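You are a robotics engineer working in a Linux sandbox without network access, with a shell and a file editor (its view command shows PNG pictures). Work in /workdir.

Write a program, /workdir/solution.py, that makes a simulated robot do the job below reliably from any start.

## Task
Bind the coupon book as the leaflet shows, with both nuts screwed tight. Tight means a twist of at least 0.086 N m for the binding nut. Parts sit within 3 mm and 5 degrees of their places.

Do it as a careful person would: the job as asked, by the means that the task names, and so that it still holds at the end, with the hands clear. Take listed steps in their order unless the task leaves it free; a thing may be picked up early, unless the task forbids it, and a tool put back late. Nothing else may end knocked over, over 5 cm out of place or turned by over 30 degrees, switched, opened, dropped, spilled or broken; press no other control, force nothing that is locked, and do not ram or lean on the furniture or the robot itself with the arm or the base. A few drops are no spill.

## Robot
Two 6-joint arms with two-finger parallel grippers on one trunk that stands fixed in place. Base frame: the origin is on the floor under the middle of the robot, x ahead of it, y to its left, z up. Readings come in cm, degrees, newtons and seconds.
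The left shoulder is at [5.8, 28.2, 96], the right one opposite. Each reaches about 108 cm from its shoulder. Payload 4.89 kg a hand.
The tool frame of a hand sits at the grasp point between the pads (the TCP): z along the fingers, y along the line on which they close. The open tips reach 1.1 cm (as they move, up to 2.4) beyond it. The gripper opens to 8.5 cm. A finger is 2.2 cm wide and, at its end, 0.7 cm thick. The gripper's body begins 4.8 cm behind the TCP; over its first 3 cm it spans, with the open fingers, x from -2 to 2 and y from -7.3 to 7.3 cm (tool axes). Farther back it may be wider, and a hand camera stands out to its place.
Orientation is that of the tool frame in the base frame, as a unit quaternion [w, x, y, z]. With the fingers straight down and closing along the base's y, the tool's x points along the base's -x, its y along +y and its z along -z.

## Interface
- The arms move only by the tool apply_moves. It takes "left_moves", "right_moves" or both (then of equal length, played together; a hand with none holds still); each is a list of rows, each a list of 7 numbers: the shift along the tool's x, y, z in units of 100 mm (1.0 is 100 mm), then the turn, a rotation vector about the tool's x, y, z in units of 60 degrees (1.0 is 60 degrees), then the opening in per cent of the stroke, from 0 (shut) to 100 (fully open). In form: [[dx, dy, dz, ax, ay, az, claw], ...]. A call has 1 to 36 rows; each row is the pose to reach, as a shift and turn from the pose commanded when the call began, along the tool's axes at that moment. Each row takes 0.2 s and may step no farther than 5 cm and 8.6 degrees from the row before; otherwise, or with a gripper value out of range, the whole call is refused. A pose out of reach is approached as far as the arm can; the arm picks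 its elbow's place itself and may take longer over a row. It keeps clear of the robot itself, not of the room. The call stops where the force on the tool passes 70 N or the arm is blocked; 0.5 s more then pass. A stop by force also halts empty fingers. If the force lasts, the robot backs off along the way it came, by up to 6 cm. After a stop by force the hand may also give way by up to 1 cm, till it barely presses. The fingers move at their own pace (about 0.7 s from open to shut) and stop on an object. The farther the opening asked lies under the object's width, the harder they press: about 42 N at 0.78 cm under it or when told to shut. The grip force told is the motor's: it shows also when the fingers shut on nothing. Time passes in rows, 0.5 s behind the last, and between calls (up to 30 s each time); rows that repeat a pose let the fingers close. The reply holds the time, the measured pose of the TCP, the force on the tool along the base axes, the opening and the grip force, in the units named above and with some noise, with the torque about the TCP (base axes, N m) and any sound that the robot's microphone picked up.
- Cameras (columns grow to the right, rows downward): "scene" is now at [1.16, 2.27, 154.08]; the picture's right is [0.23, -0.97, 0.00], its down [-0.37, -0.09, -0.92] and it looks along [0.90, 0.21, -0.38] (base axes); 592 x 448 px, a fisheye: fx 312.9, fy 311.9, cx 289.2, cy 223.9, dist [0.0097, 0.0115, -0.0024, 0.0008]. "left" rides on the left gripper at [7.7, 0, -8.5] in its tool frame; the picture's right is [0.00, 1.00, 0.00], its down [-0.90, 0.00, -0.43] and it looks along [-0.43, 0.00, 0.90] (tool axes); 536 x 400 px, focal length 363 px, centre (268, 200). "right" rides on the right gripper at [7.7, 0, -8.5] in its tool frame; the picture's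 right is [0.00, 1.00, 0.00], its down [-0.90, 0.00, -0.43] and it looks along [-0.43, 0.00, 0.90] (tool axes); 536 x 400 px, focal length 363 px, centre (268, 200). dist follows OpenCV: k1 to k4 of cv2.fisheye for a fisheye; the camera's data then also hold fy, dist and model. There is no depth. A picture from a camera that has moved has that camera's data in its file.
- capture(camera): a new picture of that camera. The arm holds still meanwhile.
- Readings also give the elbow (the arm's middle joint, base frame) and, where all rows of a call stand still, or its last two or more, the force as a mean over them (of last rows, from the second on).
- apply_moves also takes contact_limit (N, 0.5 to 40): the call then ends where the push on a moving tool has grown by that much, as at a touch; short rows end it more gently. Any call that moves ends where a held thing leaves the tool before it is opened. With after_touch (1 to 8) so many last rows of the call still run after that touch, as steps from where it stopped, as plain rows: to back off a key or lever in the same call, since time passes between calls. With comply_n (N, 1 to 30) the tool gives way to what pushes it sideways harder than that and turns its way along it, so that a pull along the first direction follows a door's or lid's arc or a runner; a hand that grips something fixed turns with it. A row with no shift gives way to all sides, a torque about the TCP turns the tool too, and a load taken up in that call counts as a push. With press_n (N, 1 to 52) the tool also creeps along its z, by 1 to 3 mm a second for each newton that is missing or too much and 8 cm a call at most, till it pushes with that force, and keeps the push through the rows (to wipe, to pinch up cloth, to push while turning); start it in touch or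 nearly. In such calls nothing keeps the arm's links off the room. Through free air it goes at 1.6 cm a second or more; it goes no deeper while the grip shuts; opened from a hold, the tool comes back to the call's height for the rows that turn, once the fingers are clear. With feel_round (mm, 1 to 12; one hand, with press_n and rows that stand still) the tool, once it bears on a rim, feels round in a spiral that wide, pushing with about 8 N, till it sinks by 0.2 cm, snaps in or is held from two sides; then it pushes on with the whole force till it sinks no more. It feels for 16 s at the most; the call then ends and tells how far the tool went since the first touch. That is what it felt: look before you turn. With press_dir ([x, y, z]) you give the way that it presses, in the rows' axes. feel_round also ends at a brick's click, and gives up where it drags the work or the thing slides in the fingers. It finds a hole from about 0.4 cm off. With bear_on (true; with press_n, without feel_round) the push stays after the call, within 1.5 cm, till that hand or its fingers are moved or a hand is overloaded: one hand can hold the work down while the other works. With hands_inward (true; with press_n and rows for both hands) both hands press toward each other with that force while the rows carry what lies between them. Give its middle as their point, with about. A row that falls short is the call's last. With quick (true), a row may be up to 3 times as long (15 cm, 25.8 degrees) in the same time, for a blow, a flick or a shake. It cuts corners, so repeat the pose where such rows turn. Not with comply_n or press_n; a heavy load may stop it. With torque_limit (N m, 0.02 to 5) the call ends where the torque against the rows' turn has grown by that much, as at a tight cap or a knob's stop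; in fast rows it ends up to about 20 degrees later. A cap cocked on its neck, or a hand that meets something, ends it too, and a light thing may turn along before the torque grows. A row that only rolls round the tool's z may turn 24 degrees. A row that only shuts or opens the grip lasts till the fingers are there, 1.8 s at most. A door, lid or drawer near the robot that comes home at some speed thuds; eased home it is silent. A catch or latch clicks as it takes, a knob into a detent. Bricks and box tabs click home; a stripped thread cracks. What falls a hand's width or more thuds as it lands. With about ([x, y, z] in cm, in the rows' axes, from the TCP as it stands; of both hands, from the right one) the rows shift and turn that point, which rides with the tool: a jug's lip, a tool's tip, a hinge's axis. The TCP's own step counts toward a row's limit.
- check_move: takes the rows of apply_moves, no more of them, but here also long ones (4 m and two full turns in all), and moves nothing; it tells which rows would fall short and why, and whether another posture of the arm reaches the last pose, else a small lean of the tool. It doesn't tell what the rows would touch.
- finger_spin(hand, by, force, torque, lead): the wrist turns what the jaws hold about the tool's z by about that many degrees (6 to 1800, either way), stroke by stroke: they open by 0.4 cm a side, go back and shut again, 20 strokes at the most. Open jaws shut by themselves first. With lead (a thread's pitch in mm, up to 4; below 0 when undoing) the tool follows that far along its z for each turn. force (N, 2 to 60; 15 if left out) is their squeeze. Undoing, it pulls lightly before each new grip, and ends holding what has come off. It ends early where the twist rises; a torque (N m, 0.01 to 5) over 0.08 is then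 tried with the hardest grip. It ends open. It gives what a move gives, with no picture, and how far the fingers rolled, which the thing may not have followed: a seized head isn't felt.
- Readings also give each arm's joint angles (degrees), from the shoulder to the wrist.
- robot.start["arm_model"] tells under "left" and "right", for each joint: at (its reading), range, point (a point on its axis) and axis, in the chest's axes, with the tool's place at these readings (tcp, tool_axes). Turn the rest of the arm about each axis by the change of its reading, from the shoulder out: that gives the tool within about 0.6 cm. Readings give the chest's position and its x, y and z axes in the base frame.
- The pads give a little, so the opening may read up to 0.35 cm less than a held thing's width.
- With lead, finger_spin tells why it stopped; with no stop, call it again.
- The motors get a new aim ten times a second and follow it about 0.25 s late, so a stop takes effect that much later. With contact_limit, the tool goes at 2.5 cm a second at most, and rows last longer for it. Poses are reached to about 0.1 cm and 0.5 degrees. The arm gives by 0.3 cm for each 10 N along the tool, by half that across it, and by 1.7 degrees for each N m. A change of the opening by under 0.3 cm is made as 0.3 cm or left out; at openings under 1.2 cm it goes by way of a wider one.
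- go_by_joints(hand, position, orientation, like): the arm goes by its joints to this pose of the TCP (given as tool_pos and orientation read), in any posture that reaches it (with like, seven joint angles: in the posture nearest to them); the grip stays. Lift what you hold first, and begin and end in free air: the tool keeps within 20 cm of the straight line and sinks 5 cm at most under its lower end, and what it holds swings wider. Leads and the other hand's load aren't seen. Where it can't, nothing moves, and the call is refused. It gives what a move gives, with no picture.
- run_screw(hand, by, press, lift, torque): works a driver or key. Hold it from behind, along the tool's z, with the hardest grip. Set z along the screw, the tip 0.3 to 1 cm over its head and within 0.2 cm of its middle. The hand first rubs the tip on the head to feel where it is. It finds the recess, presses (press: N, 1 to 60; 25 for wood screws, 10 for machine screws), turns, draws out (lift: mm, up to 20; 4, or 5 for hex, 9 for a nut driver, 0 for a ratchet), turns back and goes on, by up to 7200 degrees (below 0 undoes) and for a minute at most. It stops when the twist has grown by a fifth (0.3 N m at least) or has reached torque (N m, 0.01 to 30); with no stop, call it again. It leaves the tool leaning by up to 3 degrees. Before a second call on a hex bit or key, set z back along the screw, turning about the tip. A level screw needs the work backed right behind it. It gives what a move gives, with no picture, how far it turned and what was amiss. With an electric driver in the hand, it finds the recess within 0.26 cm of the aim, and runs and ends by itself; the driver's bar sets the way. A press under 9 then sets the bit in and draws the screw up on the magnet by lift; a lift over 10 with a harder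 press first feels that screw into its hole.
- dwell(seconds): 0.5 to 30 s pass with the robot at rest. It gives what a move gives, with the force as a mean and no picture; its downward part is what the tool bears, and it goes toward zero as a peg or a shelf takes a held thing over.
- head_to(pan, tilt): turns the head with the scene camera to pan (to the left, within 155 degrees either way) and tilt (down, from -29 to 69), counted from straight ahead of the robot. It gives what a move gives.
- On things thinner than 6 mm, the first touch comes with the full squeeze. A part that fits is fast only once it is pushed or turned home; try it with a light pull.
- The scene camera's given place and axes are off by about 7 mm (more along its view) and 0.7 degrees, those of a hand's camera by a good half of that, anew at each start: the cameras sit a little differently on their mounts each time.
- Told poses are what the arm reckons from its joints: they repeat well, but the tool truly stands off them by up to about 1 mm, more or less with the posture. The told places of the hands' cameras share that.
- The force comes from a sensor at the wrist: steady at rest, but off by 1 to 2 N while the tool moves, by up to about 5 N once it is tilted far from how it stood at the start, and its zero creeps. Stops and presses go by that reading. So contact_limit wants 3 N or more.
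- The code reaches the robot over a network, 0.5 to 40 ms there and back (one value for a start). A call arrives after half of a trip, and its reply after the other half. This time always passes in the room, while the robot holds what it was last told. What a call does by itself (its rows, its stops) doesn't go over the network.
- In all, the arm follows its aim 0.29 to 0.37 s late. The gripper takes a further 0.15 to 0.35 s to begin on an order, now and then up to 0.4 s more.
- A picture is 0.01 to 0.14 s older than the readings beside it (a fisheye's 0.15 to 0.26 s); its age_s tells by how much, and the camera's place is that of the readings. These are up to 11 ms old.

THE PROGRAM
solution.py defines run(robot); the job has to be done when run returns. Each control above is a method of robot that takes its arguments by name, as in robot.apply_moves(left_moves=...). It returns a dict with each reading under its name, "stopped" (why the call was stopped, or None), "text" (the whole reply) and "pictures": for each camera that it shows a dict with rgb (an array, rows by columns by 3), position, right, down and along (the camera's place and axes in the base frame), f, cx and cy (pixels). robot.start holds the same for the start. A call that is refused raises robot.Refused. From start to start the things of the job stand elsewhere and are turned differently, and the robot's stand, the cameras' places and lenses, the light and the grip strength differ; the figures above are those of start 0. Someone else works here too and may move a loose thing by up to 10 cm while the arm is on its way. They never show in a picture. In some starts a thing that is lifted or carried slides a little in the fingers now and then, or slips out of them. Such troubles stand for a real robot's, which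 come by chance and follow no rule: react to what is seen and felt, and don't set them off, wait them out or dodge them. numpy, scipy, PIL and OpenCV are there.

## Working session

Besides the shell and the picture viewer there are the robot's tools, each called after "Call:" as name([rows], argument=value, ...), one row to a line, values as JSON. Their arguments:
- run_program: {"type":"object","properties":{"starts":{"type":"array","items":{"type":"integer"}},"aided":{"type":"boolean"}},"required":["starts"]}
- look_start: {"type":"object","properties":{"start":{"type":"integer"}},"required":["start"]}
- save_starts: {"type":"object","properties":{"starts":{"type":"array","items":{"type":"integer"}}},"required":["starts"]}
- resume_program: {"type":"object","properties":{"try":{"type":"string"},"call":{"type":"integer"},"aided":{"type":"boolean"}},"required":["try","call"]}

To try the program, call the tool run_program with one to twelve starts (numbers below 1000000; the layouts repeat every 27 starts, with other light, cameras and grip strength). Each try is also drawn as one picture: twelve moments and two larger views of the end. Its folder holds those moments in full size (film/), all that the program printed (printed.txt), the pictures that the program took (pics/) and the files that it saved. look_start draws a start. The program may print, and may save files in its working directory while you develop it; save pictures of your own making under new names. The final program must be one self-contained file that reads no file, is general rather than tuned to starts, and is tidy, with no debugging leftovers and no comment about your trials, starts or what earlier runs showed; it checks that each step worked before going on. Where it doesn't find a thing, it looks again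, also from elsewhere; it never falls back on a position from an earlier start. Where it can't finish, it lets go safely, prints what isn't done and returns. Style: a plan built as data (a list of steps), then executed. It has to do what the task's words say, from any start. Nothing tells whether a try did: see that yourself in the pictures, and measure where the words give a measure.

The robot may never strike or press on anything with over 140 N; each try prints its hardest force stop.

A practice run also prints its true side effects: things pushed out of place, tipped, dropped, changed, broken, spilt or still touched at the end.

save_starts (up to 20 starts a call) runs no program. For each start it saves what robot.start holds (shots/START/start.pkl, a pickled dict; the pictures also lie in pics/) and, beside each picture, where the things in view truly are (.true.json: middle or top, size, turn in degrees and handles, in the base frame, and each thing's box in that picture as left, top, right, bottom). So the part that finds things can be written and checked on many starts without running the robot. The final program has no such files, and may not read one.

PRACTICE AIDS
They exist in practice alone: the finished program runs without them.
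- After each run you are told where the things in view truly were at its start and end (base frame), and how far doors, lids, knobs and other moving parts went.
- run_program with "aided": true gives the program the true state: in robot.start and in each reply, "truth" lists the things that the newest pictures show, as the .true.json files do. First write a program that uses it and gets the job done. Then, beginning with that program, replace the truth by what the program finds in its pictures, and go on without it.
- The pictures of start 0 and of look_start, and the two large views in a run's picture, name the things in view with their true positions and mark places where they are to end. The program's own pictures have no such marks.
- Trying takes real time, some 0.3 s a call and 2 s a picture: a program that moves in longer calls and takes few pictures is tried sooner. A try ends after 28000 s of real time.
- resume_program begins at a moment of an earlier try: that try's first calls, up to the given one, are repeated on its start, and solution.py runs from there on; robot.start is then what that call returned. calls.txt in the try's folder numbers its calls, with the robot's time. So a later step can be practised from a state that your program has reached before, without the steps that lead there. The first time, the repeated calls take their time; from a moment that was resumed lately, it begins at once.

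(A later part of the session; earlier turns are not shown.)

```bash
cd /workdir && cat src/c_bench.py
```

```text
# ---------------------------------------------------------------- the work place

DESK_HEIGHT = 74.5
REST_HEIGHT = 0.9


@dataclass
class Roof:
    """The top of an obstacle: a rectangle in the xy plane of a pose, grown by a radius."""
    pose: np.ndarray
    low: tuple = (0.0, 0.0)
    high: tuple = (0.0, 0.0)
    radius: float = 0.0

    def headroom(self, points, margin):
        heights = (points - self.pose[:3, 3]) @ self.pose[:3, 2] / self.pose[2, 2]
        local = ((points - heights[:, None] * UP - self.pose[:3, 3]) @ self.pose[:3, :3])[:, :2]
        outside = np.linalg.norm(local - np.clip(local, self.low, self.high), axis=1)
        return heights[outside < self.radius + margin].min(initial=99.0)


def headroom(points, roofs, margin=0.25):
    """How far the points can sink before one of them meets something."""
    return min(roof.headroom(points, margin) for roof in roofs)


def roofs_of(plate, pose):
    roofs = [Roof(pose, (-plate.fore, -plate.half), (plate.spine, plate.half))]
    if plate.tab is not None:
        roofs.append(Roof(pose, (-plate.fore - 0.8, plate.tab - 1.5), (0.0, plate.tab + 1.5)))
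    return roofs


class Bench:
    """The two arms and all that is known of the things before them."""

    def __init__(self, robot):
        self.arms = [Arm(robot, "left"), Arm(robot, "right")]
        self.active = self.arms[0]
        self.level = DESK_HEIGHT
        self.wall = np.inf
        self.board = None
        self.fixtures = [Roof(shift(z=self.level), radius=np.inf)]
        self.book = None
        self.top = BACK
        self.loose = {}
        self.nuts = []
        self.capped = set()
        self.tight = set()
        self.home = None
        self.failed = []
        self.sweeps = 0
        self.unsure = False

    def stacked(self):
        return LAYERS[:LAYERS.index(self.top) + 1]

    def roofs(self, but=None, nuts=True):
        """All obstacles, but for one loose thing; BACK stands for the whole book."""
        roofs = list(self.fixtures)
        if but is not BACK:
            roofs += [Roof(shift(*tip), radius=POST_RADIUS) for tip in carry(self.book, TIPS)]
            roofs += [Roof(self.book @ shift(*TIPS[post] + NUT_HEIGHT * UP), radius=NUT_RADIUS) for post in self.capped]
            for plate in self.stacked():
                roofs += roofs_of(plate, self.book @ seat_of(plate))
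        for plate, pose in self.loose.items():
            roofs += roofs_of(plate, pose) if plate is not but else []
        return roofs + [Roof(shift(*nut.middle + UP * (0.6 if nut.upright else 1.0)), radius=NUT_RADIUS + 0.1)
                        for nut in self.nuts if nuts and nut is not but]

    def yellow_shapes(self, but=None):
        """Point sets round all that has the hue of brass and is neither a loose nut nor the nut on that post."""
        yellow, front = (self.loose.get(plate, self.book @ seat_of(plate)) for plate in (YELLOW, FRONT))
        shapes = [carry(yellow, YELLOW.outline if YELLOW in self.loose else YELLOW.outline[4:])]
        shapes += [carry(front, heart + 1.1 * circle(8)) for heart in HEARTS]
        return shapes + [carry(self.book, Nut.corners + TIPS[post] + 0.3 * UP) for post in self.capped - {but}]

    def use(self, arm):
        """Take the other arm out of the way."""
        if self.active is not arm:
            self.park(self.active)
        self.active = arm
        return arm

    def park(self, arm):
        self.travel(arm, shift(55, 42 * arm.side, self.level + 23) @ tool_turn(90 * arm.side))

    def raised(self, arm, pose):
        """The pose, lifted if need be till the hand and its load clear all that lies on the bench."""
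        points = finger_points(arm.opening)
        points = np.vstack([points, points * [1, -1, 1]] + ([carry(arm.load[1], arm.load[0].corners)] if arm.load else []))
        return shift(z=max(self.level + 4.5 - carry(pose, points)[:, 2].min(), 0.0)) @ pose

    def travel(self, arm, goal):
        """Up, across and down; the hand turns only where it has room before the leaflet."""
        way = [self.raised(arm, arm.aim), self.raised(arm, goal)]
        if np.abs(tool_angles(goal) - tool_angles(arm.aim))[0] > 20:
            way[1:1] = [shift(x=min(self.wall - 13 - pose[0, 3], 0.0)) @ pose for pose in way]
        self.go(arm, *way, goal, step=2.5 if arm.load else 4.5)

    def go(self, arm, *goals, **options):
        stopped = arm.move(*goals, **options)
        self.check_load(arm)
        if stopped:
            raise Trouble(f"the {arm.name} hand was stopped on its way")

    def check_load(self, arm):
        if arm.load and not arm.holds():
            self.lose_load(arm)

    def lose_load(self, arm):
        thing, held = arm.load
        arm.load = None
        if thing in self.loose:
            self.loose[thing] = levelled(arm.pose @ held, self.level + thing.thick)
        else:
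            thing.pose = shift(*arm.pose[:2, 3], self.level)
        raise Trouble(f"the {thing.name} slipped out of the fingers")

    def look_from(self, arm, orientation, point, seen_at):
        """A picture with the point near seen_at (right, down, along), as far as reach and room allow."""
        pose = self.raised(arm, arm.drawn_in(arm.aimed(orientation, point, seen_at)))
        while headroom(carry(pose, hand_points(arm.asked)), self.fixtures) < 1.0:
            pose = shift(x=-0.5) @ pose
        self.travel(self.use(arm), pose)
        return arm.look()

    def look_at(self, arm, point, distance):
        """A picture of the point from about this far, with the camera looking nearly straight down."""
        arm.asked = STROKE
        return self.look_from(arm, tool_turn(90 * arm.side, 20), point, (0.0, -0.1 * distance, distance))

    def nearest_arm(self, point):
        """The arm at work if it is well placed to look at the point, else the better placed one."""
        return min(self.arms, key=lambda arm: np.linalg.norm(point - arm.shoulder) - 6 * (arm is self.active))


# ---------------------------------------------------------------- finding things

def sweep(bench):
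    """Pictures of the whole desk from above, by arm; each sweep is made from other places than the last."""
    x, y = ((82.0, -9.0), (75.0, -4.0), (86.0, -14.0))[bench.sweeps % 3]
    bench.sweeps += 1
    return {arm: [bench.look_at(arm, np.array([x, y + aside * arm.side, bench.level]), 38.0) for aside in (38, 23, 8)]
            for arm in bench.arms}


def all_of(views):
    return sum(views.values(), [])


def spot(plate, views, guesses_in, least):
    """The best fit of a plate that lies level anywhere in the views and shows an edge on every side, or None."""
    def whole(found):
        edges = trace(plate, found.edges[0].view, found.pose, 0.3)
        return len(edges.points) > (least - 0.05) * edges.sought

    fits = [best_fit(plate, [view], [guess], (5.0, 5.0, 0.5, 1.5, 1.5, 30.0), least)
            for view in views for guess in guesses_in(view)]
    return max(filter(whole, filter(None, fits)), key=lambda found: found.matched, default=None)


def spot_loose(bench, plate, views):
    return spot(plate, views, lambda view: plate.guesses(view, bench.level + 0.9), 0.7 if plate is BAR else 0.85)


def face_of(top):
    """What shows of a book with this layer on top."""
    return BOUND if top is BAR else top


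def top_guesses(bench, view, top):
    """Where the top layer of the book may lie in the picture."""
    return face_of(top).guesses(view, bench.level + BACK.thick + seat_of(top)[2, 3])


def calibrate(bench, arm, plate, pose):
    """Find how the hand's camera really sits, from four pictures of a card and a touch on it."""
    side, edges = arm.side, []
    arm.asked = STROKE
    for yaw, tilt, seen_at in ((90 * side, 15, (-7 * side, -4, 27)), (-90 * side, 0, (0, -2, 19)),
                               (0, 0, (0, -2.5, 17)), (90 * side, 25, (0, -2, 19))):
        view = bench.look_from(arm, tool_turn(yaw, tilt), carry(pose, plate.middle), seen_at)
        found = best_fit(plate, [view], [pose] + plate.guesses(view, pose[2, 3]))
        if found is None or np.linalg.norm(found.pose[:2, 3] - pose[:2, 3]) > 3.0:
            raise Trouble(f"the {plate.name} is no longer where it was seen")
        edges += found.edges

    def misses(trial, touched=None):
        card = pose @ from_six(trial[6:])
        for each in edges:
            each.view.set_mount(from_six(trial[:6]))
        height = [] if touched is None else [100 * carry(inverse(card), touched)[2]]
        return np.concatenate([each.misses(card) for each in edges] + [height])

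    doubt = np.array([0.3, 0.3, 0.3, 0.4, 0.4, 0.4, 5.0, 5.0, 1.0, 0.5, 0.5, 30.0])
    solved = settle(misses, np.zeros(12), doubt, 3.0)
    if np.median(np.abs(misses(solved))) > 0.6:
        raise Trouble(f"the {plate.name} moved while it was being measured")
    arm.asked = 1.5
    touched = touch(bench, arm, carry(pose @ from_six(solved[6:]), plate.middle * [1, 1, 0]), 90 * side)
    solved = settle(lambda trial: misses(trial, touched), solved, doubt, 30.0)
    arm.mount, arm.calibrated = from_six(solved[:6]), True


def touch(bench, arm, point, yaw):
    """Where the finger tips meet the surface that is expected at the point."""
    onto = shift(*point + tip_reach(arm.asked) * UP) @ tool_turn(yaw)
    bench.travel(arm, shift(z=0.9) @ onto)
    if not arm.feel(shift(z=-0.6) @ onto, force=3.0, step=0.1):
        raise Trouble("the fingers found nothing to touch")
    return carry(arm.pose, (0, 0, tip_reach(arm.opening)))


def note_plates(bench, views):
    for plate in LAYERS[len(bench.stacked()):]:
        found = spot_loose(bench, plate, views)
        if found:
            bench.loose[plate] = found.pose


def nut_spots(bench, view):
    spots = brass_spots(view, bench.level + NUT_HEIGHT / 2, bench.yellow_shapes())
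    return [spot for spot in spots if spot[0] < bench.wall and abs(spot[1] - bench.board[1, 3]) < BOARD.half + 8]


def note_nuts(bench, views):
    spots = [spot for view in views for spot in nut_spots(bench, view)]
    bench.nuts = []
    while spots:
        near = np.linalg.norm(np.array(spots) - spots[0], axis=1) < 1.4
        bench.nuts.append(Nut(shift(*np.array(spots)[near].mean(axis=0))))
        spots = list(np.array(spots)[~near])


def note_fixtures(bench, views, middle):
    """The table, the board on it, the rests under the raised cards and the leaflet behind."""
    spread = np.vstack([middle] + [carry(pose, plate.outline) for plate, pose in bench.loose.items() if plate is not BAR])
    board = max((fit(BOARD, views, shift(*guess[:2], bench.level), LYING, (reach,) + WIDE)
                 for guess, reach in ((middle, 1.5), ((spread.min(axis=0) + spread.max(axis=0)) / 2, 3.0))),
                key=lambda found: found.matched)
    bench.board = board.pose
    table = bench.level - BOARD.thick * (board.quality > 0.4)
    bench.fixtures = [Roof(shift(z=table), radius=np.inf)] + roofs_of(BOARD, bench.board)
    for plate, pose in bench.loose.items():
        if pose[2, 3] - plate.thick > bench.level + REST_HEIGHT / 2:
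            under = levelled(pose, bench.level + REST_HEIGHT)
            bench.fixtures += [Roof(under, (-4.1, y - 0.4), (0.2, y + 0.4)) for y in (-4.0, 4.0)]
    white = np.vstack([view.on_plane(np.argwhere((np.abs(view.hue).max(axis=2) < 0.08) & (view.light > 4.6)
                                                 & (view.free > 0))[:, ::-1], table) for view in views])
    across, along = carry(inverse(bench.board), white).T[:2]
    behind = white[(across > BOARD.spine) & (np.abs(along) < 20), 0]
    bench.wall = np.percentile(behind, 1) if len(behind) > 300 else bench.board[0, 3] + BOARD.spine + 4.0
    bench.fixtures.append(Roof(shift(bench.wall, 0, table) @ turn(y=-75), (0.0, -99.0), (40.0, 99.0)))


def survey(bench):
    """Find every part, and the true seats of both hand cameras."""
    for arm in bench.arms:
        bench.park(arm)
    views = sweep(bench)
    for arm in bench.arms[::-1]:
        if not arm.calibrated:
            cards = [(plate, spot_loose(bench, plate, views[arm])) for plate in LAYERS[1:-1]]
            cards = [(plate, found.pose) for plate, found in cards if found]
            if not cards:
                raise Trouble(f"the {arm.name} hand's camera sees no card")
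            calibrate(bench, arm, *min(cards, key=lambda card: np.linalg.norm(card[1][:3, 3] - arm.shoulder)))
        for view in views[arm]:
            view.set_mount(arm.mount)
    views = all_of(views)
    note_book(bench, views, BACK)
    middle = carry(bench.book, BACK.middle)
    find_book(bench)
    bench.home, bench.level = bench.book, bench.book[2, 3] - BACK.thick
    note_plates(bench, views)
    note_fixtures(bench, views, middle)
    note_nuts(bench, views)


def note_book(bench, views, top):
    found = spot(face_of(top), views, lambda view: top_guesses(bench, view, top), 0.85 if top is BACK else 0.7)
    if found is None:
        raise Trouble("the book is not in sight")
    bench.book = levelled(found.pose, bench.level + BACK.thick)


def measure_book(bench, view, posts, top, anywhere=False):
    """Put the book where its top layer and these posts show, bare or with a nut; False if they don't."""
    seat = seat_of(top)
    believed = levelled(bench.book, bench.level + BACK.thick) @ seat
    doubt = (5.0, 5.0, 0.003, 0.03, 0.03, 30.0) if top is BAR else (5.0, 5.0, 0.2, 0.3, 0.3, 30.0)
    for guess in [believed] + (top_guesses(bench, view, top) if anywhere else []):
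        found = best_fit(face_of(top), [view], [guess], doubt, least=0.6)
        if found is None:
            continue
        rough = levelled(found.pose, found.pose[2, 3]) @ inverse(seat)
        capped = {post for post in posts if top is BAR and find_cap(view, rough @ seat_of_nut(post)) is not None}
        bare = set(posts) - capped
        book = fit_posts(view, rough, sorted(bare))
        if book is None and top is BACK:
            book = fit_posts(view, rough @ shift(BACK.spine - BACK.fore) @ turn(z=180))
        unmistakable = top is BAR or (view.held is not None and guess is believed)
        if book is None and unmistakable and len(posts) == 2 and found.quality > 0.7:
            book = rough
        if book is not None and not bare & bench.tight:
            bench.book, bench.capped = book, (bench.capped | capped) - bare
            return True
    return False


def look_at_book(bench, top, arm=None, distance=20.5, nearer=0.0):
    middle = carry(bench.book @ seat_of(top), BACK.middle) - [nearer, 0.0, 0.0]
    return bench.look_at(arm or bench.nearest_arm(middle), middle, distance)


def find_book(bench, arm=None, top=None):
    """Look for the book where it was, then from higher up, from in front, and all over the desk."""
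    top, believed = top or bench.top, bench.book
    with suppress(Trouble):
        for distance, nearer in ((20.5, 0), (32.0, 0), (21.5, 0), (21.5, 4), (None, 0), (20.5, 0), (20.5, 4)):
            if distance is None:
                note_book(bench, all_of(sweep(bench)), top)
                continue
            view, posts = look_at_book(bench, top, arm, distance, nearer), (0, 1) if distance < 25 else ()
            if measure_book(bench, view, posts, top, anywhere=True) and posts:
                return view
    bench.book = believed
    raise Trouble("the book is not in sight")


def see_plate(bench, plate, view):
    """Update the place of a loose plate from one picture; False if it doesn't show there."""
    believed = bench.loose[plate]
    found = best_fit(plate, [view], [believed], least=0.9)
    if found is None:
        level = plate.guesses(view, bench.level + plate.thick + 0.5)
        leaning = [guess @ lean for guess in level[:2] for lean in (turn(x=9), turn(x=-9), turn(y=15), turn(y=-15))]
        found = best_fit(plate, [view], level + leaning, least=0.8)
    if found:
        bench.loose[plate] = found.pose
    return found is not None


def find_plate(bench, plate):
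    """Look for a loose plate where it was, then from higher up, then all over the desk."""
    for distance in (20.0, 32.0, None, 20.0):
        if distance is None:
            note_plates(bench, all_of(sweep(bench)))
        elif plate in bench.loose:
            middle = carry(bench.loose[plate], plate.middle)
            if see_plate(bench, plate, bench.look_at(bench.nearest_arm(middle), middle, distance)):
                return
    raise Trouble(f"the {plate.name} is not in sight")
```

```bash
cd /workdir && cat src/d_stack.py
```

```text
# ---------------------------------------------------------------- stacking the plates

GAP = 0.55
PINCH = 0.5


@dataclass
class Grip:
    """A way to take a plate by its long edges: the tool's pose in the plate's frame."""
    arm: Arm
    tool: np.ndarray
    width: float
    style: tuple
    grounded: bool


def grip_pose(plate, end, tilt, offset, roll, depth):
    """The camera is toward that end; the fingers are offset the other way and reach depth under the top face."""
    width = plate.spine + plate.fore_at(-end * offset)
    lean, sunk = np.radians(max(abs(tilt), 0.1)), max(depth - plate.thick / 2, 0.05)
    behind, ahead = sunk * np.tan(lean), min(sunk / np.tan(lean), 2.2 / np.cos(lean) - sunk * np.tan(lean))
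    way = 1 if tilt >= 0 else -1
    middle = shift(plate.spine - width / 2, 0.0, -plate.thick / 2) @ turn(y=roll)
    corner = shift(0.0, -end * (offset + way * (ahead - behind) / 2), -sunk) @ turn(x=end * tilt)
    return middle @ corner @ tool_turn(-90 * end) @ shift(1.1 * way, 0, -tip_reach(width)), width


def hand_room(tool, width, roofs):
    """The headroom of the hand as it shuts on, or lets go of, a thing of this width."""
    return headroom(carry(tool, np.vstack([hand_points(width), hand_points(width + 2 * GAP)])), roofs)


def seat_for(bench, plate, held, arm):
    """Where the plate is to go; the bar fits either way round."""
    seats = [bench.book @ seat_of(plate) @ turn(z=yaw) for yaw in ((0, 180) if plate is BAR else (0,))]
    return min(seats, key=lambda seat: abs(tool_angles(seat @ inverse(held))[0] - 90 * arm.side))


def grips_on(bench, plate, pose, roll):
    """The grips with this roll that have room where the plate lies, as (cost, style, tool, width, grounded).

    Only the corner of a tilted finger gets low enough to catch a card that lies flat on something.
    """
    roofs = bench.roofs(but=plate)
    for end, tilt, offset in product((1, -1), (15, 0, 25, 35, -10, 45), (1.8, 0.0, 3.0, -1.2, 4.5, -3.0)):
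        if plate.tab is not None and 1.0 < abs(-end * offset - plate.tab) < 2.9:
            continue
        full = plate.thick + (0.6 if plate is not BAR else -0.12)
        tool, width = grip_pose(plate, end, tilt, offset, roll, full)
        room = hand_room(pose @ tool, width, roofs)
        depth = full + min(room, 0.0)
        bite = depth - width / 2 * np.sin(np.radians(abs(roll)))
        shallow = room < -0.3 and plate is not BAR
        if bite > min(plate.thick - 0.12, 0.4) and (tilt >= 15 or not shallow):
            cost = 4 * (full - bite) + 0.03 * abs(tilt - (25 if shallow else 15)) + 0.25 * abs(offset - 1.8)
            yield cost, (plate, end, tilt, offset, roll), *grip_pose(plate, end, tilt, offset, roll, depth), room < 0


def choose_grip(bench, plate, pose, goal=None):
    """The best grip that works both where the plate lies and at its goal (if none is given, on the posts)."""
    options, roofs = [], bench.roofs(but=plate)
    for roll in (0, 6, -6, 12, -12, 20, -20):
        for (cost, style, tool, width, grounded), arm in product(grips_on(bench, plate, pose, roll), bench.arms):
            take = pose @ tool
            give = (seat_for(bench, plate, inverse(tool), arm) if goal is None else goal) @ tool
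            if arm.reaches(take) and arm.reaches(give) and hand_room(give, width, roofs) > -0.95:
                spare = FULL_STRETCH - max(arm.stretch(take), arm.stretch(give))
                cost += (0.4 * max(3 - spare, 0) + 0.002 * abs(tool_angles(give)[0] - 90 * arm.side)
                         + 0.02 * abs(pose[1, 3] - arm.shoulder[1]) + 0.6 * bench.failed.count(style))
                options.append((cost, Grip(arm, tool, width, style, grounded)))
        if options:
            return min(options, key=lambda option: option[0])[1]
    return None


def see_load(bench, arm, view):
    """Tell from the picture how the held plate sits in the fingers now."""
    plate, held = arm.load
    swung = [turn(y=angle) @ held for angle in (0, 7, -7, 15, -15)]
    slid = [shift(x, 0, z) @ held for x, z in ((0, 0.6), (0.5, 0), (-0.5, 0), (1.0, 0), (-1.0, 0))]
    found = best_fit(plate, [view], [view.tool @ guess for guess in swung + slid], least=0.7)
    if found is None:
        arm.follow([arm.aim] * 2)
        bench.check_load(arm)
        raise Trouble(f"the {plate.name} is not held as it should be")
    arm.load = (plate, inverse(view.tool) @ found.pose)
    return view


def close_on(bench, arm, tool, width, grounded, name):
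    """Sink the open fingers round a thing and pinch it."""
    arm.asked = width + 2 * GAP
    bench.go(arm, shift(z=1.6) @ tool, settle=3)
    arm.feel(shift(z=-0.4 * grounded) @ tool, step=0.2 if grounded else 0.4)
    if arm.pose[2, 3] > tool[2, 3] + 0.4:
        raise Trouble(f"the fingers met something beside the {name}")
    arm.set_fingers(width - PINCH)
    if not arm.holds() or abs(arm.opening - width) > 0.4:
        raise Trouble(f"the fingers missed the {name}")


def way_clear(bench, plate):
    """The shortest good shift that takes a loose plate to a patch of the board with room for the fingers, or None."""
    pose, roofs, solid = bench.loose[plate], bench.roofs(but=plate), bench.roofs(but=plate, nuts=False)
    rim = carry(pose, plate.points - plate.thick * UP)
    along = np.linspace(-plate.half, plate.half, 16)
    bed, wide_bed = (carry(levelled(pose, bench.level + 0.1),
                           box_points(np.linspace(-plate.fore - room, plate.spine + room, 9), along, (0,)))
                     for room in (0.2, 1.8))

    def cost(way):
        off_board = (np.abs(carry(inverse(bench.board), bed + way)[:, :2]) > (BOARD.spine, BOARD.half)).any()
        return (np.linalg.norm(way) + 4 * (headroom(wide_bed + way, roofs) < 0) + 4 * (headroom(bed + way, roofs) < 0)
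                + 20 * (off_board or headroom(bed + way, solid) < 0))

    steps = np.arange(-12, 12.1, 1.5)
    for way in sorted(box_points(steps, steps, (0,)), key=cost):
        shares = np.linspace(0, 1, int(np.linalg.norm(way) / 0.25) + 1)[1:]
        if len(shares) > 7 and headroom(np.vstack([rim + way * share for share in shares]), solid, 0.02) > -0.3:
            return way
    return None


def drag_clear(bench, plate):
    """Draw a plate that is hard to take where it lies to a better place, with the finger tips on its face."""
    find_plate(bench, plate)
    way, face = way_clear(bench, plate), carry(bench.loose[plate], plate.middle * [1, 1, 0])
    arm = bench.nearest_arm(face)
    tools = [shift(*face) @ tool_turn(90 * arm.side, tilt) @ shift(1.1 * (tilt > 0), 0, -tip_reach(0.0))
             for tilt in (0, 20, 40)]
    tools = [tool for tool in tools if way is not None and arm.reaches(tool) and arm.reaches(shift(*way) @ tool)]
    if not tools:
        return
    tool = tools[0]
    bench.use(arm).asked = 0.0
    bench.travel(arm, shift(z=1.5) @ tool)
    arm.feel(shift(z=-0.8) @ tool, force=3.0, step=0.2)
    arm.move(shift(*way) @ arm.aim, step=0.3, press_n=5.0, press_dir=(-UP @ tool[:3, :3]).tolist())
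    bench.go(arm, shift(z=3.0) @ arm.pose, step=1.0)
    bench.loose[plate] = shift(*way) @ bench.loose[plate]
    bench.failed = [failure for failure in bench.failed if failure[0] is not plate]
    find_plate(bench, plate)
    note_nuts(bench, all_of(sweep(bench)))


def pick_plate(bench, plate):
    """Take a loose plate by its long edges and lift it; returns the arm that has it."""
    if sum(failure[0] is plate for failure in bench.failed) >= 2:
        drag_clear(bench, plate)
    for _ in range(4):
        grip = choose_grip(bench, plate, bench.loose[plate]) if plate in bench.loose else None
        if grip is None:
            find_plate(bench, plate)
            continue
        arm, believed = bench.use(grip.arm), bench.loose[plate]
        arm.asked = grip.width + 3.0
        bench.travel(arm, shift(z=6.0) @ believed @ grip.tool)
        if not see_plate(bench, plate, arm.look()):
            find_plate(bench, plate)
        elif np.abs(carry(bench.loose[plate], HOLES) - carry(believed, HOLES)).max() < 0.3:
            break
    else:
        bench.failed += [(plate,)] * 2
        raise Trouble(f"no hand can get at the {plate.name}")
    bench.failed.append(grip.style)
    close_on(bench, arm, bench.loose[plate] @ grip.tool, grip.width, grip.grounded, plate.name)
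    arm.load = (plate, inverse(arm.pose) @ bench.loose[plate])
    bench.go(arm, bench.raised(arm, arm.aim), step=1.2)
    see_load(bench, arm, arm.look())
    bench.failed.remove(grip.style)
    return arm


def let_go(bench, arm):
    arm.load = None
    arm.set_fingers(arm.opening + 2 * GAP)
    bench.go(arm, shift(z=1.0) @ arm.aim, step=0.5, settle=0)
    bench.go(arm, bench.raised(arm, shift(z=4.0) @ arm.aim), step=1.5)


def set_down(bench, arm, pose):
    """Lower the load at the pose till it or the fingers touch, and let go of it."""
    tool = pose @ inverse(arm.load[1])
    bench.travel(arm, shift(z=1.5) @ tool)
    arm.feel(shift(z=-0.3) @ tool, force=3.0, step=0.2)
    let_go(bench, arm)


def align(bench, arm, height):
    """Bring the holes of the held plate over the posts, its underside this far above their ends."""
    plate, held = arm.load
    seat = seat_for(bench, plate, held, arm)
    wanted = placed(seat, carry(bench.book, (0, 0, POST_HEIGHT + height + plate.thick)))
    for _ in range(3):
        bench.go(arm, wanted @ inverse(held), step=1.0)
        see_load(bench, arm, arm.look())
        held = arm.load[1]
        if np.linalg.norm(carry(inverse(wanted) @ arm.pose @ held, HOLES)[:, :2] - HOLES[:, :2], axis=1).max() < 0.06:
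            return


def stir_down(arm, goal):
    """Sink to the goal, stirring lightly where the rim of a hole comes to rest on a post; False if it stays up."""
    for radius in (0.12, 0.2):
        if not arm.feel(goal, force=3.0, step=0.15):
            return True
        if not arm.holds():
            return False
        sinking = arm.pose[2, 3] - goal[2, 3] - np.linspace(0.05, 0.2, 17)
        ways = np.vstack([circle(8), circle(8), np.zeros(3)]) * radius + sinking[:, None] * UP
        arm.follow([shift(*way) @ goal for way in ways], contact_limit=8.0)
    return not arm.feel(goal, force=3.0, step=0.15)


def thread(bench, arm):
    """Lower the held plate over both posts and let it go just above the stack."""
    plate, held = arm.load
    tool = seat_for(bench, plate, held, arm) @ inverse(held)
    side, aside = np.sign(tool[:3, 1] @ bench.book[:3, 0]), 7.2 if plate is not BAR else 4.5
    for seen_at in ((side * aside, -3.7, 19.5), (side * (aside + 4.0), -2.0, 24.0)):
        view = see_load(bench, arm, bench.look_from(arm, tool, carry(bench.book, 2 * UP), seen_at))
        if measure_book(bench, view, (0, 1), bench.top, anywhere=True):
            break
    else:
        raise Trouble("the posts are not where they were")
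    bench.go(arm, shift(z=POST_HEIGHT + 1.5 + plate.thick - seat_of(plate)[2, 3])
             @ seat_for(bench, plate, held, arm) @ inverse(arm.load[1]), step=2.0, settle=0)
    align(bench, arm, 0.3)
    before = arm.load[1]
    entered = stir_down(arm, shift(z=-0.8) @ arm.aim)
    bench.check_load(arm)
    see_load(bench, arm, arm.look())
    held = arm.load[1]
    if not entered or np.abs(carry(held, HOLES) - carry(before, HOLES)).max() > 0.25:
        raise Trouble(f"the {plate.name} caught on a post")
    tool = seat_for(bench, plate, held, arm) @ inverse(held)
    tool = shift(z=max(0.1, 0.12 - hand_room(tool, arm.opening, bench.roofs(but=plate)))) @ tool
    arm.feel(tool, force=3.0, step=0.2)
    let_go(bench, arm)


def is_seated(bench, plate, view):
    """Whether the picture shows the plate lying in its place on the posts."""
    seat = bench.book @ seat_of(plate)
    found = best_fit(plate, [view], [seat], (5.0, 5.0, 1.0, 3.0, 3.0, 30.0), least=0.8)
    if found is None:
        return False
    book = fit_posts(view, levelled(found.pose, bench.book[2, 3]))
    if book is None:
        return False
    bench.book = book
    off = carry(inverse(book @ seat_of(plate)) @ found.pose, HOLES) - HOLES
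    return (np.abs(off) < (0.25, 0.25, 0.35)).all()


def seated_after_all(bench, plate):
    """Find the book anew after trouble; True if the plate lies in its place on it."""
    if is_seated(bench, plate, look_at_book(bench, plate)):
        return True
    for top in (bench.top, plate):
        with suppress(Trouble):
            return is_seated(bench, plate, find_book(bench, top=top))
    return False


def stack_plate(bench, plate):
    """Put one plate on the posts and see that it lies there."""
    if not (bench.unsure and seated_after_all(bench, plate)):
        arm = pick_plate(bench, plate)
        thread(bench, arm)
        bench.loose[plate] = bench.book @ seat_of(plate)
        if not is_seated(bench, plate, look_at_book(bench, plate, arm)):
            raise Trouble(f"the {plate.name} does not lie on the posts")
    bench.loose.pop(plate, None)
    bench.top = plate


def slide_book(bench, goal):
    """Take the book by the middle of its bar and slide it over the board."""
    options = []
    for arm, end, tilt in product(bench.arms, (1, -1), (0, 15, 30, 45)):
        grip = seat_of(BAR) @ grip_pose(BAR, end, tilt, 0.0, 0.0, BAR.thick - 0.25)[0]
        tools = [bench.book @ grip, goal @ grip]
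        if all(arm.reaches(tool) and hand_room(tool, BAR.spine + BAR.fore, bench.fixtures) > 0 for tool in tools):
            spare = FULL_STRETCH - max(arm.stretch(tool) for tool in tools)
            options.append((0.02 * tilt + 0.4 * max(3 - spare, 0) + 0.5 * (arm is not bench.active), arm, grip))
    if not options:
        raise Trouble("no hand can slide the book")
    _, arm, grip = min(options, key=lambda option: option[0])
    find_book(bench, arm)
    arm.asked = BAR.spine + BAR.fore + 2 * GAP
    bench.travel(arm, shift(z=4.0) @ bench.book @ grip)
    close_on(bench, arm, bench.book @ grip, BAR.spine + BAR.fore, False, BAR.name)
    held = inverse(arm.pose) @ bench.book
    bench.go(arm, levelled(goal, bench.book[2, 3]) @ inverse(held), step=0.4)
    bench.book = levelled(arm.pose @ held, bench.book[2, 3])
    let_go(bench, arm)
    find_book(bench, arm)
```

```bash
cd /workdir && cat src/e_nuts.py src/z_plan.py; cat log.py; cat x10.py
```

```text
# ---------------------------------------------------------------- fetching a nut

NUT_BITE = 0.2
TILTS = (-28.0, 50.0)


def see_nut(bench, arm, nut, others):
    """Measure a nut from three sides; False if there is none about that place."""
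    arm.asked, outlines = STROKE, []
    for yaw, tilt in ((90 * arm.side, 22), (90 * arm.side, -5), (0, -5)):
        view = bench.look_from(arm, tool_turn(yaw, tilt), nut.middle, (0.0, -1.0, 16.5))
        spots = brass_spots(view, nut.middle[2], others)
        spot = min(spots, key=lambda spot: np.linalg.norm(spot - nut.middle), default=None)
        if spot is None or np.linalg.norm(spot - nut.middle) > (1.6 if outlines else 3.0):
            return False
        if not outlines:
            nut.pose = shift(*spot)
        outlines.append((view, brass_outline(view, spot)))
    pose = shape_nut(outlines, nut.middle)
    if pose is not None:
        nut.pose = pose
    return pose is not None


def find_nut(bench, goal):
    """The loose nut nearest to the goal, freshly measured; looks round about it, then all over the desk."""
    for search in (False, False, True, False, True, False):
        if search or not bench.nuts:
            note_nuts(bench, all_of(sweep(bench)))
        if not bench.nuts:
            continue
        nut = min(bench.nuts, key=lambda nut: np.linalg.norm(nut.middle - goal) + 20 * bench.failed.count((nut,)))
        arm = bench.nearest_arm(nut.middle)
        if see_nut(bench, arm, nut, bench.yellow_shapes()) and nut.middle[2] < bench.level + POST_HEIGHT:
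            return nut
        bench.nuts.remove(nut)
        for spot in nut_spots(bench, bench.look_at(arm, nut.middle, 30.0)):
            if all(np.linalg.norm(spot - other.middle) > 1.5 for other in bench.nuts):
                bench.nuts.append(Nut(shift(*spot)))
    raise Trouble("no loose nut is in sight")


def nut_grip(bench, nut, yaw, tilt, bite):
    """The tool pose that takes the nut with the tips as near to bite past its middle as there is room for."""
    roofs = bench.roofs(but=nut)
    for depth in np.arange(bite, -0.05, -0.1):
        tool = shift(*nut.middle) @ tool_turn(yaw, tilt) @ shift(z=depth - tip_reach(2 * NUT_RADIUS))
        if hand_room(tool, 2 * NUT_RADIUS, roofs) > 0.08:
            return tool, bite - depth
    return None, bite


def straight_grip(bench, arm, nut):
    """A tool pose along the axis of an upright nut, or None."""
    options = []
    for yaw in range(-120, 121, 15) if nut.upright else ():
        tool, short = nut_grip(bench, nut, yaw, 0.0, NUT_BITE)
        if tool is not None and arm.reaches(tool):
            room = headroom(carry(tool, hand_points(2 * NUT_RADIUS + 3 * GAP)), bench.roofs(but=nut), 0.6)
            options.append((5 * short + (room < 0) + 0.002 * abs(yaw) + bench.failed.count((nut, yaw)), yaw, tool))
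    if not options:
        return None
    _, yaw, tool = min(options, key=lambda option: option[0])
    bench.failed.append((nut, yaw))
    return tool


def righting_grip(bench, nut):
    """An arm, its tool pose on the nut, and the tilt at which it holds the nut most nearly upright."""
    axis, options = nut.pose[:3, 2], []
    heading = np.degrees(np.arctan2(axis[1], axis[0]))
    yaws = (heading, heading - 180 * np.sign(heading)) if 1 < slope_of(nut.pose) < 179 else range(-120, 121, 30)
    for arm, yaw, tilt in product(bench.arms, yaws, (0, -10, -20, -28, 15, 30, 45)):
        tool, short = nut_grip(bench, nut, yaw, tilt, 0.45)
        if tool is not None and arm.reaches(tool):
            lean = np.degrees(np.arctan2(*carry(turn(z=-yaw), axis)[[0, 2]]))
            lean = lean if abs(lean) < 179 else np.copysign(180, tilt - 10)
            then = np.clip(tilt - lean, *TILTS)
            cost = (0.06 * abs(tilt - lean - then) + 0.01 * abs(tilt) + 4 * short + 0.002 * abs(yaw)
                    + 0.4 * max(arm.stretch(tool) + 3 - FULL_STRETCH, 0) + 0.02 * abs(nut.middle[1] - arm.shoulder[1])
                    + bench.failed.count((nut, arm, tilt)))
            options.append((cost, arm, tool, tilt, then))
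    if not options:
        bench.failed.append((nut,))
        raise Trouble("no hand can get at the nut")
    _, arm, tool, tilt, then = min(options, key=lambda option: option[0])
    bench.failed.append((nut, arm, tilt))
    return arm, tool, then


def pick_nut(bench, arm, nut, tool):
    """Look at the nut once more from just above, then take it and lift it."""
    bench.use(arm).asked = 5.0
    bench.travel(arm, shift(z=4.5) @ tool)
    seen = find_cap(arm.look(), nut.pose)
    if seen is None:
        raise Trouble("the nut is no longer where it was")
    tool = shift(*(seen - nut.middle) / 2) @ tool
    nut.pose = shift(*(seen - nut.middle) / 2) @ nut.pose
    close_on(bench, arm, tool, 2 * NUT_RADIUS, False, nut.name)
    arm.load = (nut, shift(y=-(inverse(arm.pose) @ nut.pose)[1, 3]) @ inverse(arm.pose) @ nut.pose)
    arm.set_fingers(0.0)
    bench.go(arm, bench.raised(arm, arm.aim), step=1.2)


def free_place(bench, nut, near, usable):
    """The usable place on the board nearest to a point that has room all round a nut."""
    places = carry(bench.board, box_points(np.arange(-11, 12, 2.0), np.arange(-31, 32, 2.0), (NUT_HEIGHT / 2,)))
    around, roofs = np.vstack([radius * circle(16) for radius in (0.8, 1.6, 2.4, 3.2)]), bench.roofs(but=nut)
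    for place in places[np.linalg.norm(places - near, axis=1).argsort()]:
        if headroom(place + around - 0.4 * UP, roofs) > 0 and usable(place):
            return place
    raise Trouble("there is no room to set the nut down")


def stand_up(bench, nut, worker, near):
    """Set a nut upright in a free place near a point, where the working arm can take it."""
    arm, tool, tilt = righting_grip(bench, nut)
    held = inverse(tool) @ nut.pose

    def tools_at(place):
        tools = [tool_turn(yaw, tilt) for yaw in sorted((0, 90, -90), key=lambda yaw: abs(yaw - tool_angles(tool)[0]))]
        tools = [placed(each, place + 0.4 * UP - carry(each, held[:3, 3])) for each in tools]
        return [each for each in tools
                if arm.reaches(each, 1.0) and hand_room(shift(z=0.6) @ each, 2 * NUT_RADIUS, bench.roofs(but=nut)) > 0]

    place = free_place(bench, nut, near,
                       lambda place: worker.reaches(shift(*place + 2 * UP) @ tool_turn(0), 3.0) and tools_at(place))
    pick_nut(bench, arm, nut, tool)
    set_down(bench, arm, shift(z=-0.4) @ tools_at(place)[0] @ arm.load[1])
    nut.pose = shift(*place)


def fetch_nut(bench, arm, goal):
    """Get a nut into this hand, upright and in line with the fingers."""
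    for _ in range(5):
        nut = find_nut(bench, goal)
        tool = straight_grip(bench, arm, nut)
        if tool is not None:
            return pick_nut(bench, arm, nut, tool)
        stand_up(bench, nut, arm, nut.middle)
        goal = nut.middle
    raise Trouble("the nut would not stand upright")


# ---------------------------------------------------------------- screwing

PITCH = 0.08
SWING = 115.0
RING_GRIP = 0.38
PRESS = 7.0
TWIST = 0.165
LEAST_TWIST = 0.11


def over_post(book, post):
    return shift(*carry(book, TIPS[post]) + 3.0 * UP) @ tool_turn(0)


def arms_for(bench, book, post, spare):
    return [arm for arm in bench.arms if arm.reaches(over_post(book, post), spare)]


def before_book(bench):
    return carry(bench.book, BACK.middle) - [4.0, 0.0, 0.0]


def bring_nearer(bench, posts):
    """Slide the book till these posts are within reach, or else clear a nut out of its way."""
    rim, roofs = carry(bench.book, BACK.points - BACK.thick / 2 * UP), bench.roofs(but=BACK)
    for way in sorted(box_points(np.arange(0, -15, -0.5), np.arange(-6, 6.1, 1.0), (0,)), key=np.linalg.norm):
        goal = shift(*way) @ bench.book
        if all(arms_for(bench, goal, post, 1.0) for post in posts) and all(
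                headroom(rim + way * share, roofs, 0.4) > 0 for share in (0.25, 0.5, 0.75, 1.0)):
            return slide_book(bench, goal)
    nut = find_nut(bench, before_book(bench))
    stand_up(bench, nut, bench.nearest_arm(nut.middle), before_book(bench) - [12.0, 0.0, 0.0])


def choose_post(bench):
    """The post to do next and the arm that reaches it best."""
    posts = sorted({0, 1} - bench.tight)
    for _ in range(4):
        for post in posts:
            arms = arms_for(bench, bench.book, post, 0.2)
            if arms:
                return post, min(arms, key=lambda arm: arm.stretch(over_post(bench.book, post)))
        bring_nearer(bench, posts)
    raise Trouble("the post is out of reach")


def nut_slide(view, arm):
    """How far the held nut shows from where it was taken, across the camera's line of sight."""
    pose = view.tool @ arm.load[1]
    outline = brass_outline(view, pose[:3, 3])
    centre = view.project(pose[:3, 3])
    ends = outline[np.abs(outline[:, 0] - centre[0]) < 0.55 * view.scale_at(pose[:3, 3])]
    ends = ends[ends[:, 1] < centre[1]]
    return np.median(outline_misses(view, ends, pose)) if len(ends) > 2 else np.inf


def set_on_post(bench, arm, post):
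    """Lower the held nut onto the post's end."""
    nut, held = arm.load
    facing = tool_turn(np.clip(yaw_of(bench.book) + 90 * np.sign(TIPS[post, 1]), -130, 130), 20)
    for aside in (0.0, 2.5 * np.sign(facing[0, 1])):
        view = bench.look_from(arm, facing, carry(bench.book, TIPS[post]), (aside, -3.0, 17.0))
        well_held = abs(nut_slide(view, arm)) < 0.2
        if well_held and measure_book(bench, view, (post,), BAR) and post not in bench.capped:
            break
    else:
        raise Trouble("the post is not where it was" if well_held else "the nut has slid in the fingers")
    middle = carry(bench.book, TIPS[post]) + NUT_HEIGHT / 2 * UP
    tool = placed(tool_turn(SWING), middle - carry(tool_turn(SWING), held[:3, 3]))
    bench.travel(arm, shift(z=0.6) @ tool)
    touched = arm.feel(shift(z=-0.9) @ tool, force=3.0, step=0.1)
    bench.check_load(arm)
    if not touched or arm.pose[2, 3] > tool[2, 3] + 0.45:
        raise Trouble("the nut did not come down on the post")
    arm.load = None
    bench.nuts.remove(nut)
    bench.capped.add(post)


def ease_off(arm):
    """Open the fingers and take the push off."""
    arm.set_fingers(2 * (NUT_RADIUS + GAP))
    arm.follow([shift(z=1.1) @ arm.aim] * 2)
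    arm.aim = arm.pose


def grip_anew(bench, arm, tips, yaw=SWING):
    """Take the nut with the finger tips level with this point on its axis; returns the wrist's idle twist."""
    tool = shift(*tips + tip_reach(2 * NUT_RADIUS) * UP) @ tool_turn(yaw)
    arm.asked = 2 * (NUT_RADIUS + GAP)
    if np.linalg.norm(arm.aim[:3, 3] - tool[:3, 3]) > 2.0:
        bench.travel(bench.use(arm), shift(z=1.5) @ tool)
    elif abs(tool_angles(arm.aim)[0] - yaw) > 5:
        arm.roll(tool_angles(arm.aim)[0] - yaw, settle=0)
    idle = arm.moment[2]
    if arm.move(tool, step=0.5, contact_limit=8.0):
        raise Trouble("the fingers met something beside the nut")
    idle = (idle + arm.moment[2]) / 2
    arm.set_fingers(0.0)
    if abs(arm.opening - 2 * NUT_RADIUS) > 0.25:
        raise Trouble("the nut is not on the post")
    return idle


def run_down(bench, arm, foot, height):
    """Turn the nut, stroke by stroke, till it bears on the bar; the press keeps the book from turning with it."""
    for _ in range(int(height / PITCH * 360 / (2 * SWING)) + 3):
        if not arm.holds():
            grip_anew(bench, arm, foot + (height + RING_GRIP + 0.07) * UP)
        arm.follow([arm.aim] * 4, press_n=PRESS)
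        stopped = arm.roll(2 * SWING, step=12.0, press_n=PRESS, torque_limit=0.07)
        height = max(height - PITCH * (SWING - tool_angles(arm.pose)[0]) / 360, 0.0)
        ease_off(arm)
        if stopped and height < 0.15:
            return


def feel_twist(bench, arm, foot, yaw):
    """Turn the nut by its knurled ring in brisk steps; returns the greatest twist felt.

    The stroke ends before slipping fingers reach the bar, whose drag would be felt as twist.
    """
    idle, press, greatest = grip_anew(bench, arm, foot + RING_GRIP * UP, yaw), PRESS, 0.0
    arm.follow([arm.aim] * 4, press_n=press)
    for _ in range(6):
        arm.roll(12.0, settle=0, press_n=press)
        twist, clearance = arm.moment[2] - idle, arm.pose[2, 3] - tip_reach(arm.opening) - foot[2]
        if clearance > 0.05:
            greatest = max(greatest, twist)
        if greatest >= TWIST or clearance < 0.16:
            break
        press += 1.5 * (twist > 0.08)
    ease_off(arm)
    return greatest


def tighten(bench, arm, foot):
    """Returns the twist reached; weak fingers slip short of the full one and work the nut on in several strokes."""
    foot = np.r_[foot[:2], touch(bench, arm, foot, (yaw_of(bench.book) + 90) % 180 - 90)[2]]
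    arm.move(shift(z=1.2) @ arm.aim, settle=0)
    reached, needed = 0.0, TWIST
    for _ in range(14):
        yaw = tool_angles(arm.aim)[0]
        reached = max(reached, feel_twist(bench, arm, foot, yaw if yaw > -45 else SWING))
        if reached >= needed:
            return reached
        if reached > 0.07:
            needed = max(needed - 0.01, LEAST_TWIST)
    raise Trouble("the nut does not get tight")


def nut_height(bench, arm, post):
    """How far above its seat the nut on this post sits, by pictures."""
    seat = bench.book @ seat_of_nut(post)
    nut = Nut(shift(z=0.2) @ seat)
    if not see_nut(bench, arm, nut, bench.yellow_shapes(but=post)) or np.linalg.norm(nut.middle[:2] - seat[:2, 3]) > 0.5:
        raise Trouble("the nut is not on the post")
    return max(nut.middle[2] - seat[2, 3], 0.0)


def bind_post(bench):
    """Put a nut on one post and screw it tight."""
    if bench.unsure:
        find_book(bench)
    post, arm = choose_post(bench)
    if post in bench.capped:
        height = nut_height(bench, arm, post)
    else:
        fetch_nut(bench, arm, before_book(bench))
        set_on_post(bench, arm, post)
        height = POST_HEIGHT - seat_of(BAR)[2, 3]
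    foot = carry(bench.book @ seat_of(BAR), HOLES[post])
    run_down(bench, arm, foot, height)
    twist = tighten(bench, arm, foot)
    find_book(bench, arm)
    if nut_height(bench, arm, post) > 0.25:
        raise Trouble("the nut does not sit on the bar")
    bench.tight.add(post)
    print(f"A nut is tight, with a twist of {twist:.3f} N m.")


def bring_home(bench):
    """Slide the book back if the work has shifted it."""
    if bench.unsure:
        find_book(bench)
    for _ in range(3):
        if np.abs(carry(inverse(bench.home) @ bench.book, HOLES) - HOLES)[:, :2].max() < 0.2:
            return
        slide_book(bench, bench.home)
    raise Trouble("the book does not come to its place")


# ---------------------------------------------------------------- the plan

@dataclass
class Step:
    what: str
    action: object
    arguments: tuple = ()
    tries: int = 10


PLAN = [Step("find the parts", survey, tries=3),
        *[Step(f"put the {plate.name} on the posts", stack_plate, (plate,)) for plate in LAYERS[1:]],
        Step("screw the first nut tight", bind_post),
        Step("screw the second nut tight", bind_post),
        Step("leave the book where it lay", bring_home, tries=2)]


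def make_safe(bench):
    """Put back what the working hand holds, or else set it down where it is, and lift the hand clear."""
    arm = bench.active
    with suppress(Trouble):
        if arm.load:
            thing = arm.load[0]
            bench.go(arm, bench.raised(arm, arm.aim), step=1.0)
            set_down(bench, arm, bench.loose[thing] if thing in bench.loose else thing.pose)
    with suppress(Trouble):
        if arm.load:
            arm.feel(shift(z=bench.level - arm.aim[2, 3]) @ arm.aim, force=3.0)
        let_go(bench, arm)


def carry_out(bench, step):
    """Try a step till it works; False if it never does."""
    for attempt in range(step.tries):
        bench.unsure = attempt > 0
        try:
            step.action(bench, *step.arguments)
            return True
        except Trouble as trouble:
            print(f"Trying to {step.what}: {trouble}.")
            make_safe(bench)
    return False


def run(robot):
    bench = Bench(robot)
    for number, step in enumerate(PLAN):
        if not carry_out(bench, step):
            print("Not done: " + "; ".join(left.what for left in PLAN[number:]) + ".")
            break
    for arm in bench.arms:
        with suppress(Trouble):
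            bench.park(arm)


# ---- development logging (not part of the final program)
import builtins as _b, pickle as _pk, time as _tm
np.set_printoptions(precision=2, suppress=True, linewidth=170)
_log = []
_n = [0]
def LOG(*a):
    _log.append('%d ' % _n[0] + ' '.join(str(x) for x in a)); open('log.txt', 'a').write(_log[-1] + '\n')
def print(*a):
    LOG('PRINT', *a); _b.print(_n[0], *a)
class _Spy:
    def __init__(s, r): s.r = r; s.start = r.start; s.Refused = r.Refused
    def __getattr__(s, k):
        def f(**kw):
            _n[0] += 1
            rep = getattr(s.r, k)(**kw)
            if rep.get('stopped') or 'sound' in rep.get('text', '').lower() or 'heard' in rep.get('text', '').lower() or k not in ('apply_moves', 'capture'):
                LOG('  reply', k, rep.get('time'), (rep.get('stopped') or '')[:110], [l for l in rep.get('text', '').split('\n') if not l.startswith(('left', 'right', 'time', 'chest', 'head', 'stopped'))])
            return rep
        return f
def _wrap(name, show):
    if name not in globals(): return
    g = globals()[name]
    def f(*a, **k):
        r = g(*a, **k)
        LOG(name, *show(r, *a, **k)); return r
    globals()[name] = f
_wrap('calibrate', lambda r, b, arm, p, pose: (arm.name, p.name, to_six(arm.mount)))
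_wrap('touch', lambda r, b, arm, p, y: (p, r, arm.force))
_wrap('survey', lambda r, b: ('level', round(b.level, 2), 'wall', b.wall, 'board', to_six(b.board), 'book', to_six(b.book), [(p.name, to_six(q)[[0,1,2,5]]) for p, q in b.loose.items()], [n.middle for n in b.nuts]))
_wrap('choose_grip', lambda r, b, p, *a: (p.name, None if r is None else (r.arm.name, r.style[1:], bool(r.grounded))))
_wrap('way_clear', lambda r, b, p: (p.name, r, to_six(b.loose[p])))
_wrap('drag_clear', lambda r, b, p: (p.name, to_six(b.loose[p])))
_wrap('see_plate', lambda r, b, p, v: (p.name, r, to_six(b.loose[p])))
_wrap('see_load', lambda r, b, arm, v: (to_six(arm.load[1])[:3], to_six(arm.pose @ arm.load[1]), arm.opening, arm.squeeze, arm.force))
_wrap('measure_book', lambda r, b, v, *a, **k: (r, to_six(b.book), b.capped))
_wrap('is_seated', lambda r, b, p, v: (p.name, r, to_six(b.book)))
_wrap('posts_below', lambda r, b, v: (r,))
_wrap('see_nut', lambda r, b, arm, n, o: (r, arm.name, n.middle, n.pose[:3, 2]))
_wrap('fit_nut_', lambda r, *a: (r[1],))
_wrap('hole_seen', lambda r, o, p: (r, p[:3, 2]))
_wrap('nut_slide', lambda r, *a: (r,))
_wrap('straight_grip', lambda r, b, arm, n: (arm.name, None if r is None else (r[:3, 3], tool_angles(r))))
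_wrap('righting_grip', lambda r, b, n: (r[0].name, r[1][:3, 3], tool_angles(r[1]), r[2]))
_wrap('close_on', lambda r, b, arm, t, *a: (arm.pose[:3, 3] - t[:3, 3], arm.opening, arm.squeeze, arm.force))
_wrap('set_on_post', lambda r, b, arm, p: (arm.pose[:3, 3] - carry(b.book, TIPS[p]), arm.squeeze))
_wrap('grip_anew', lambda r, b, arm, t, y=0: (t, arm.pose[:3, 3], arm.opening, round(r, 3)))
_wrap('stir_down', lambda r, arm, g: (r, arm.pose[:3, 3] - g[:3, 3]))
_steps = []
_wrap('feel_twist', lambda r, b, arm, f, y: (round(y), round(r, 3), ' '.join(_steps), _steps.clear()))
_wrap('slide_book', lambda r, b, g: (to_six(g), to_six(b.book)))
_wrap('find_cap', lambda r, v, p: (None if r is None else r - p[:3, 3],))
_wrap('nut_height', lambda r, *a: (r,))
_wrap('choose_post', lambda r, b: (r[0], r[1].name))
_roll = Arm.roll
def _roll2(s, by, *a, **k):
    r = _roll(s, by, *a, **k)
    if k.get('press_n') and by > 30: LOG('  roll', by, r, s.pose[:3, 3], round(tool_angles(s.pose)[0]), s.force, s.moment[2])
    if k.get('press_n') and by < 30: _steps.append('%.2f/%.2f/%d/%.0f' % (s.moment[2], s.pose[2, 3] - tip_reach(s.opening) - 76.82, s.opening * 100 - 100, s.force[2]))
    return r
Arm.roll = _roll2
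for _s in PLAN: _s.action = globals()[_s.action.__name__]
def _enc(o):
    if isinstance(o, Plate): return ('G', [k for k, v in globals().items() if v is o and k.isupper()][0])
    if isinstance(o, Arm): return ('A', o.name)
    if isinstance(o, (Roof, Nut)): return ('O', type(o).__name__, _enc(o.__dict__))
    if isinstance(o, np.ndarray): return ('N', o.tolist())
    if isinstance(o, dict): return ('D', [(_enc(k), _enc(v)) for k, v in o.items()])
    if isinstance(o, (list, tuple, set)): return (type(o).__name__, [_enc(x) for x in o])
    return ('V', o.item() if isinstance(o, np.generic) else o)
def _dump(b, step):
    arms = {a.name: _enc({k: v for k, v in a.__dict__.items() if k not in ('robot', 'reply')}) for a in b.arms}
    open('state_%d.txt' % _n[0], 'w').write(repr((PLAN.index(step), arms, _enc(b.__dict__))))
    LOG('STEP', step.what, b.active.reply.get('time'))
_carry_out = carry_out
def carry_out(b, step):
    _dump(b, step); return _carry_out(b, step)
_run = run
def run(robot):
    _run(_Spy(robot))
    LOG('cpu', _tm.process_time())


# ---- experiment: drop things on purpose while they are carried
_rng = [None]
_plan = {}
_since = [0, None]
_follow = Arm.follow
def _follow2(s, poses, **o):
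    if _rng[0] is None:
        _rng[0] = np.random.default_rng(int(abs(s.robot.start['pictures']['left']['rgb'].astype(float).sum())) % 100000 + SEED)
    rng = _rng[0]
    if s.load and s.holds() and not o:
        thing = s.load[0]
        if _since[1] is not thing:
            _since[:] = [0, thing]
        if isinstance(thing, Nut) and thing not in _plan and sum(isinstance(t, Nut) for t in _plan) >= 3: _plan[thing] = None
        if thing not in _plan:
            p = 0.5 if thing is BAR else 0.7 if isinstance(thing, Nut) else 0.35
            _plan[thing] = rng.choice([1, 1, 1, 2, 2, 3]) if rng.random() < p else None
        moving = np.linalg.norm(poses[-1][:3, 3] - s.aim[:3, 3]) > 0.5
        if moving:
            if _plan[thing] == _since[0]:
                _plan[thing] = None
                k = rng.integers(1, max(len(poses) - 1, 2))
                _follow(s, poses[:k])
                asked = s.asked
                s.asked = s.opening + 1.0
                _follow(s, [s.aim] * 3)
                s.asked = asked
                _follow(s, [s.aim] * 4)
                LOG('DROP', thing.name, _since[0], k, len(poses), to_six(s.pose @ s.load[1]))
                if rng.random() < 0.4 and not isinstance(thing, Nut): _bench[0].failed += [(thing,)] * 2
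                return True
            _since[0] += 1
    elif not s.load:
        _since[:] = [0, None]
    return _follow(s, poses, **o)
Arm.follow = _follow2
SEED = 2
_bench = [None]
_co2 = carry_out
_rng2 = [None]
def carry_out(b, step):
    _bench[0] = b
    if b.book is not None and _rng[0].random() < 0.1:
        way = _rng[0].uniform(4, 9) * unit(np.r_[_rng[0].normal(size=2), 0])
        LOG('FOOL', way); b.book = shift(*way) @ b.book @ turn(z=_rng[0].uniform(-15, 15))
    return _co2(b, step)
```

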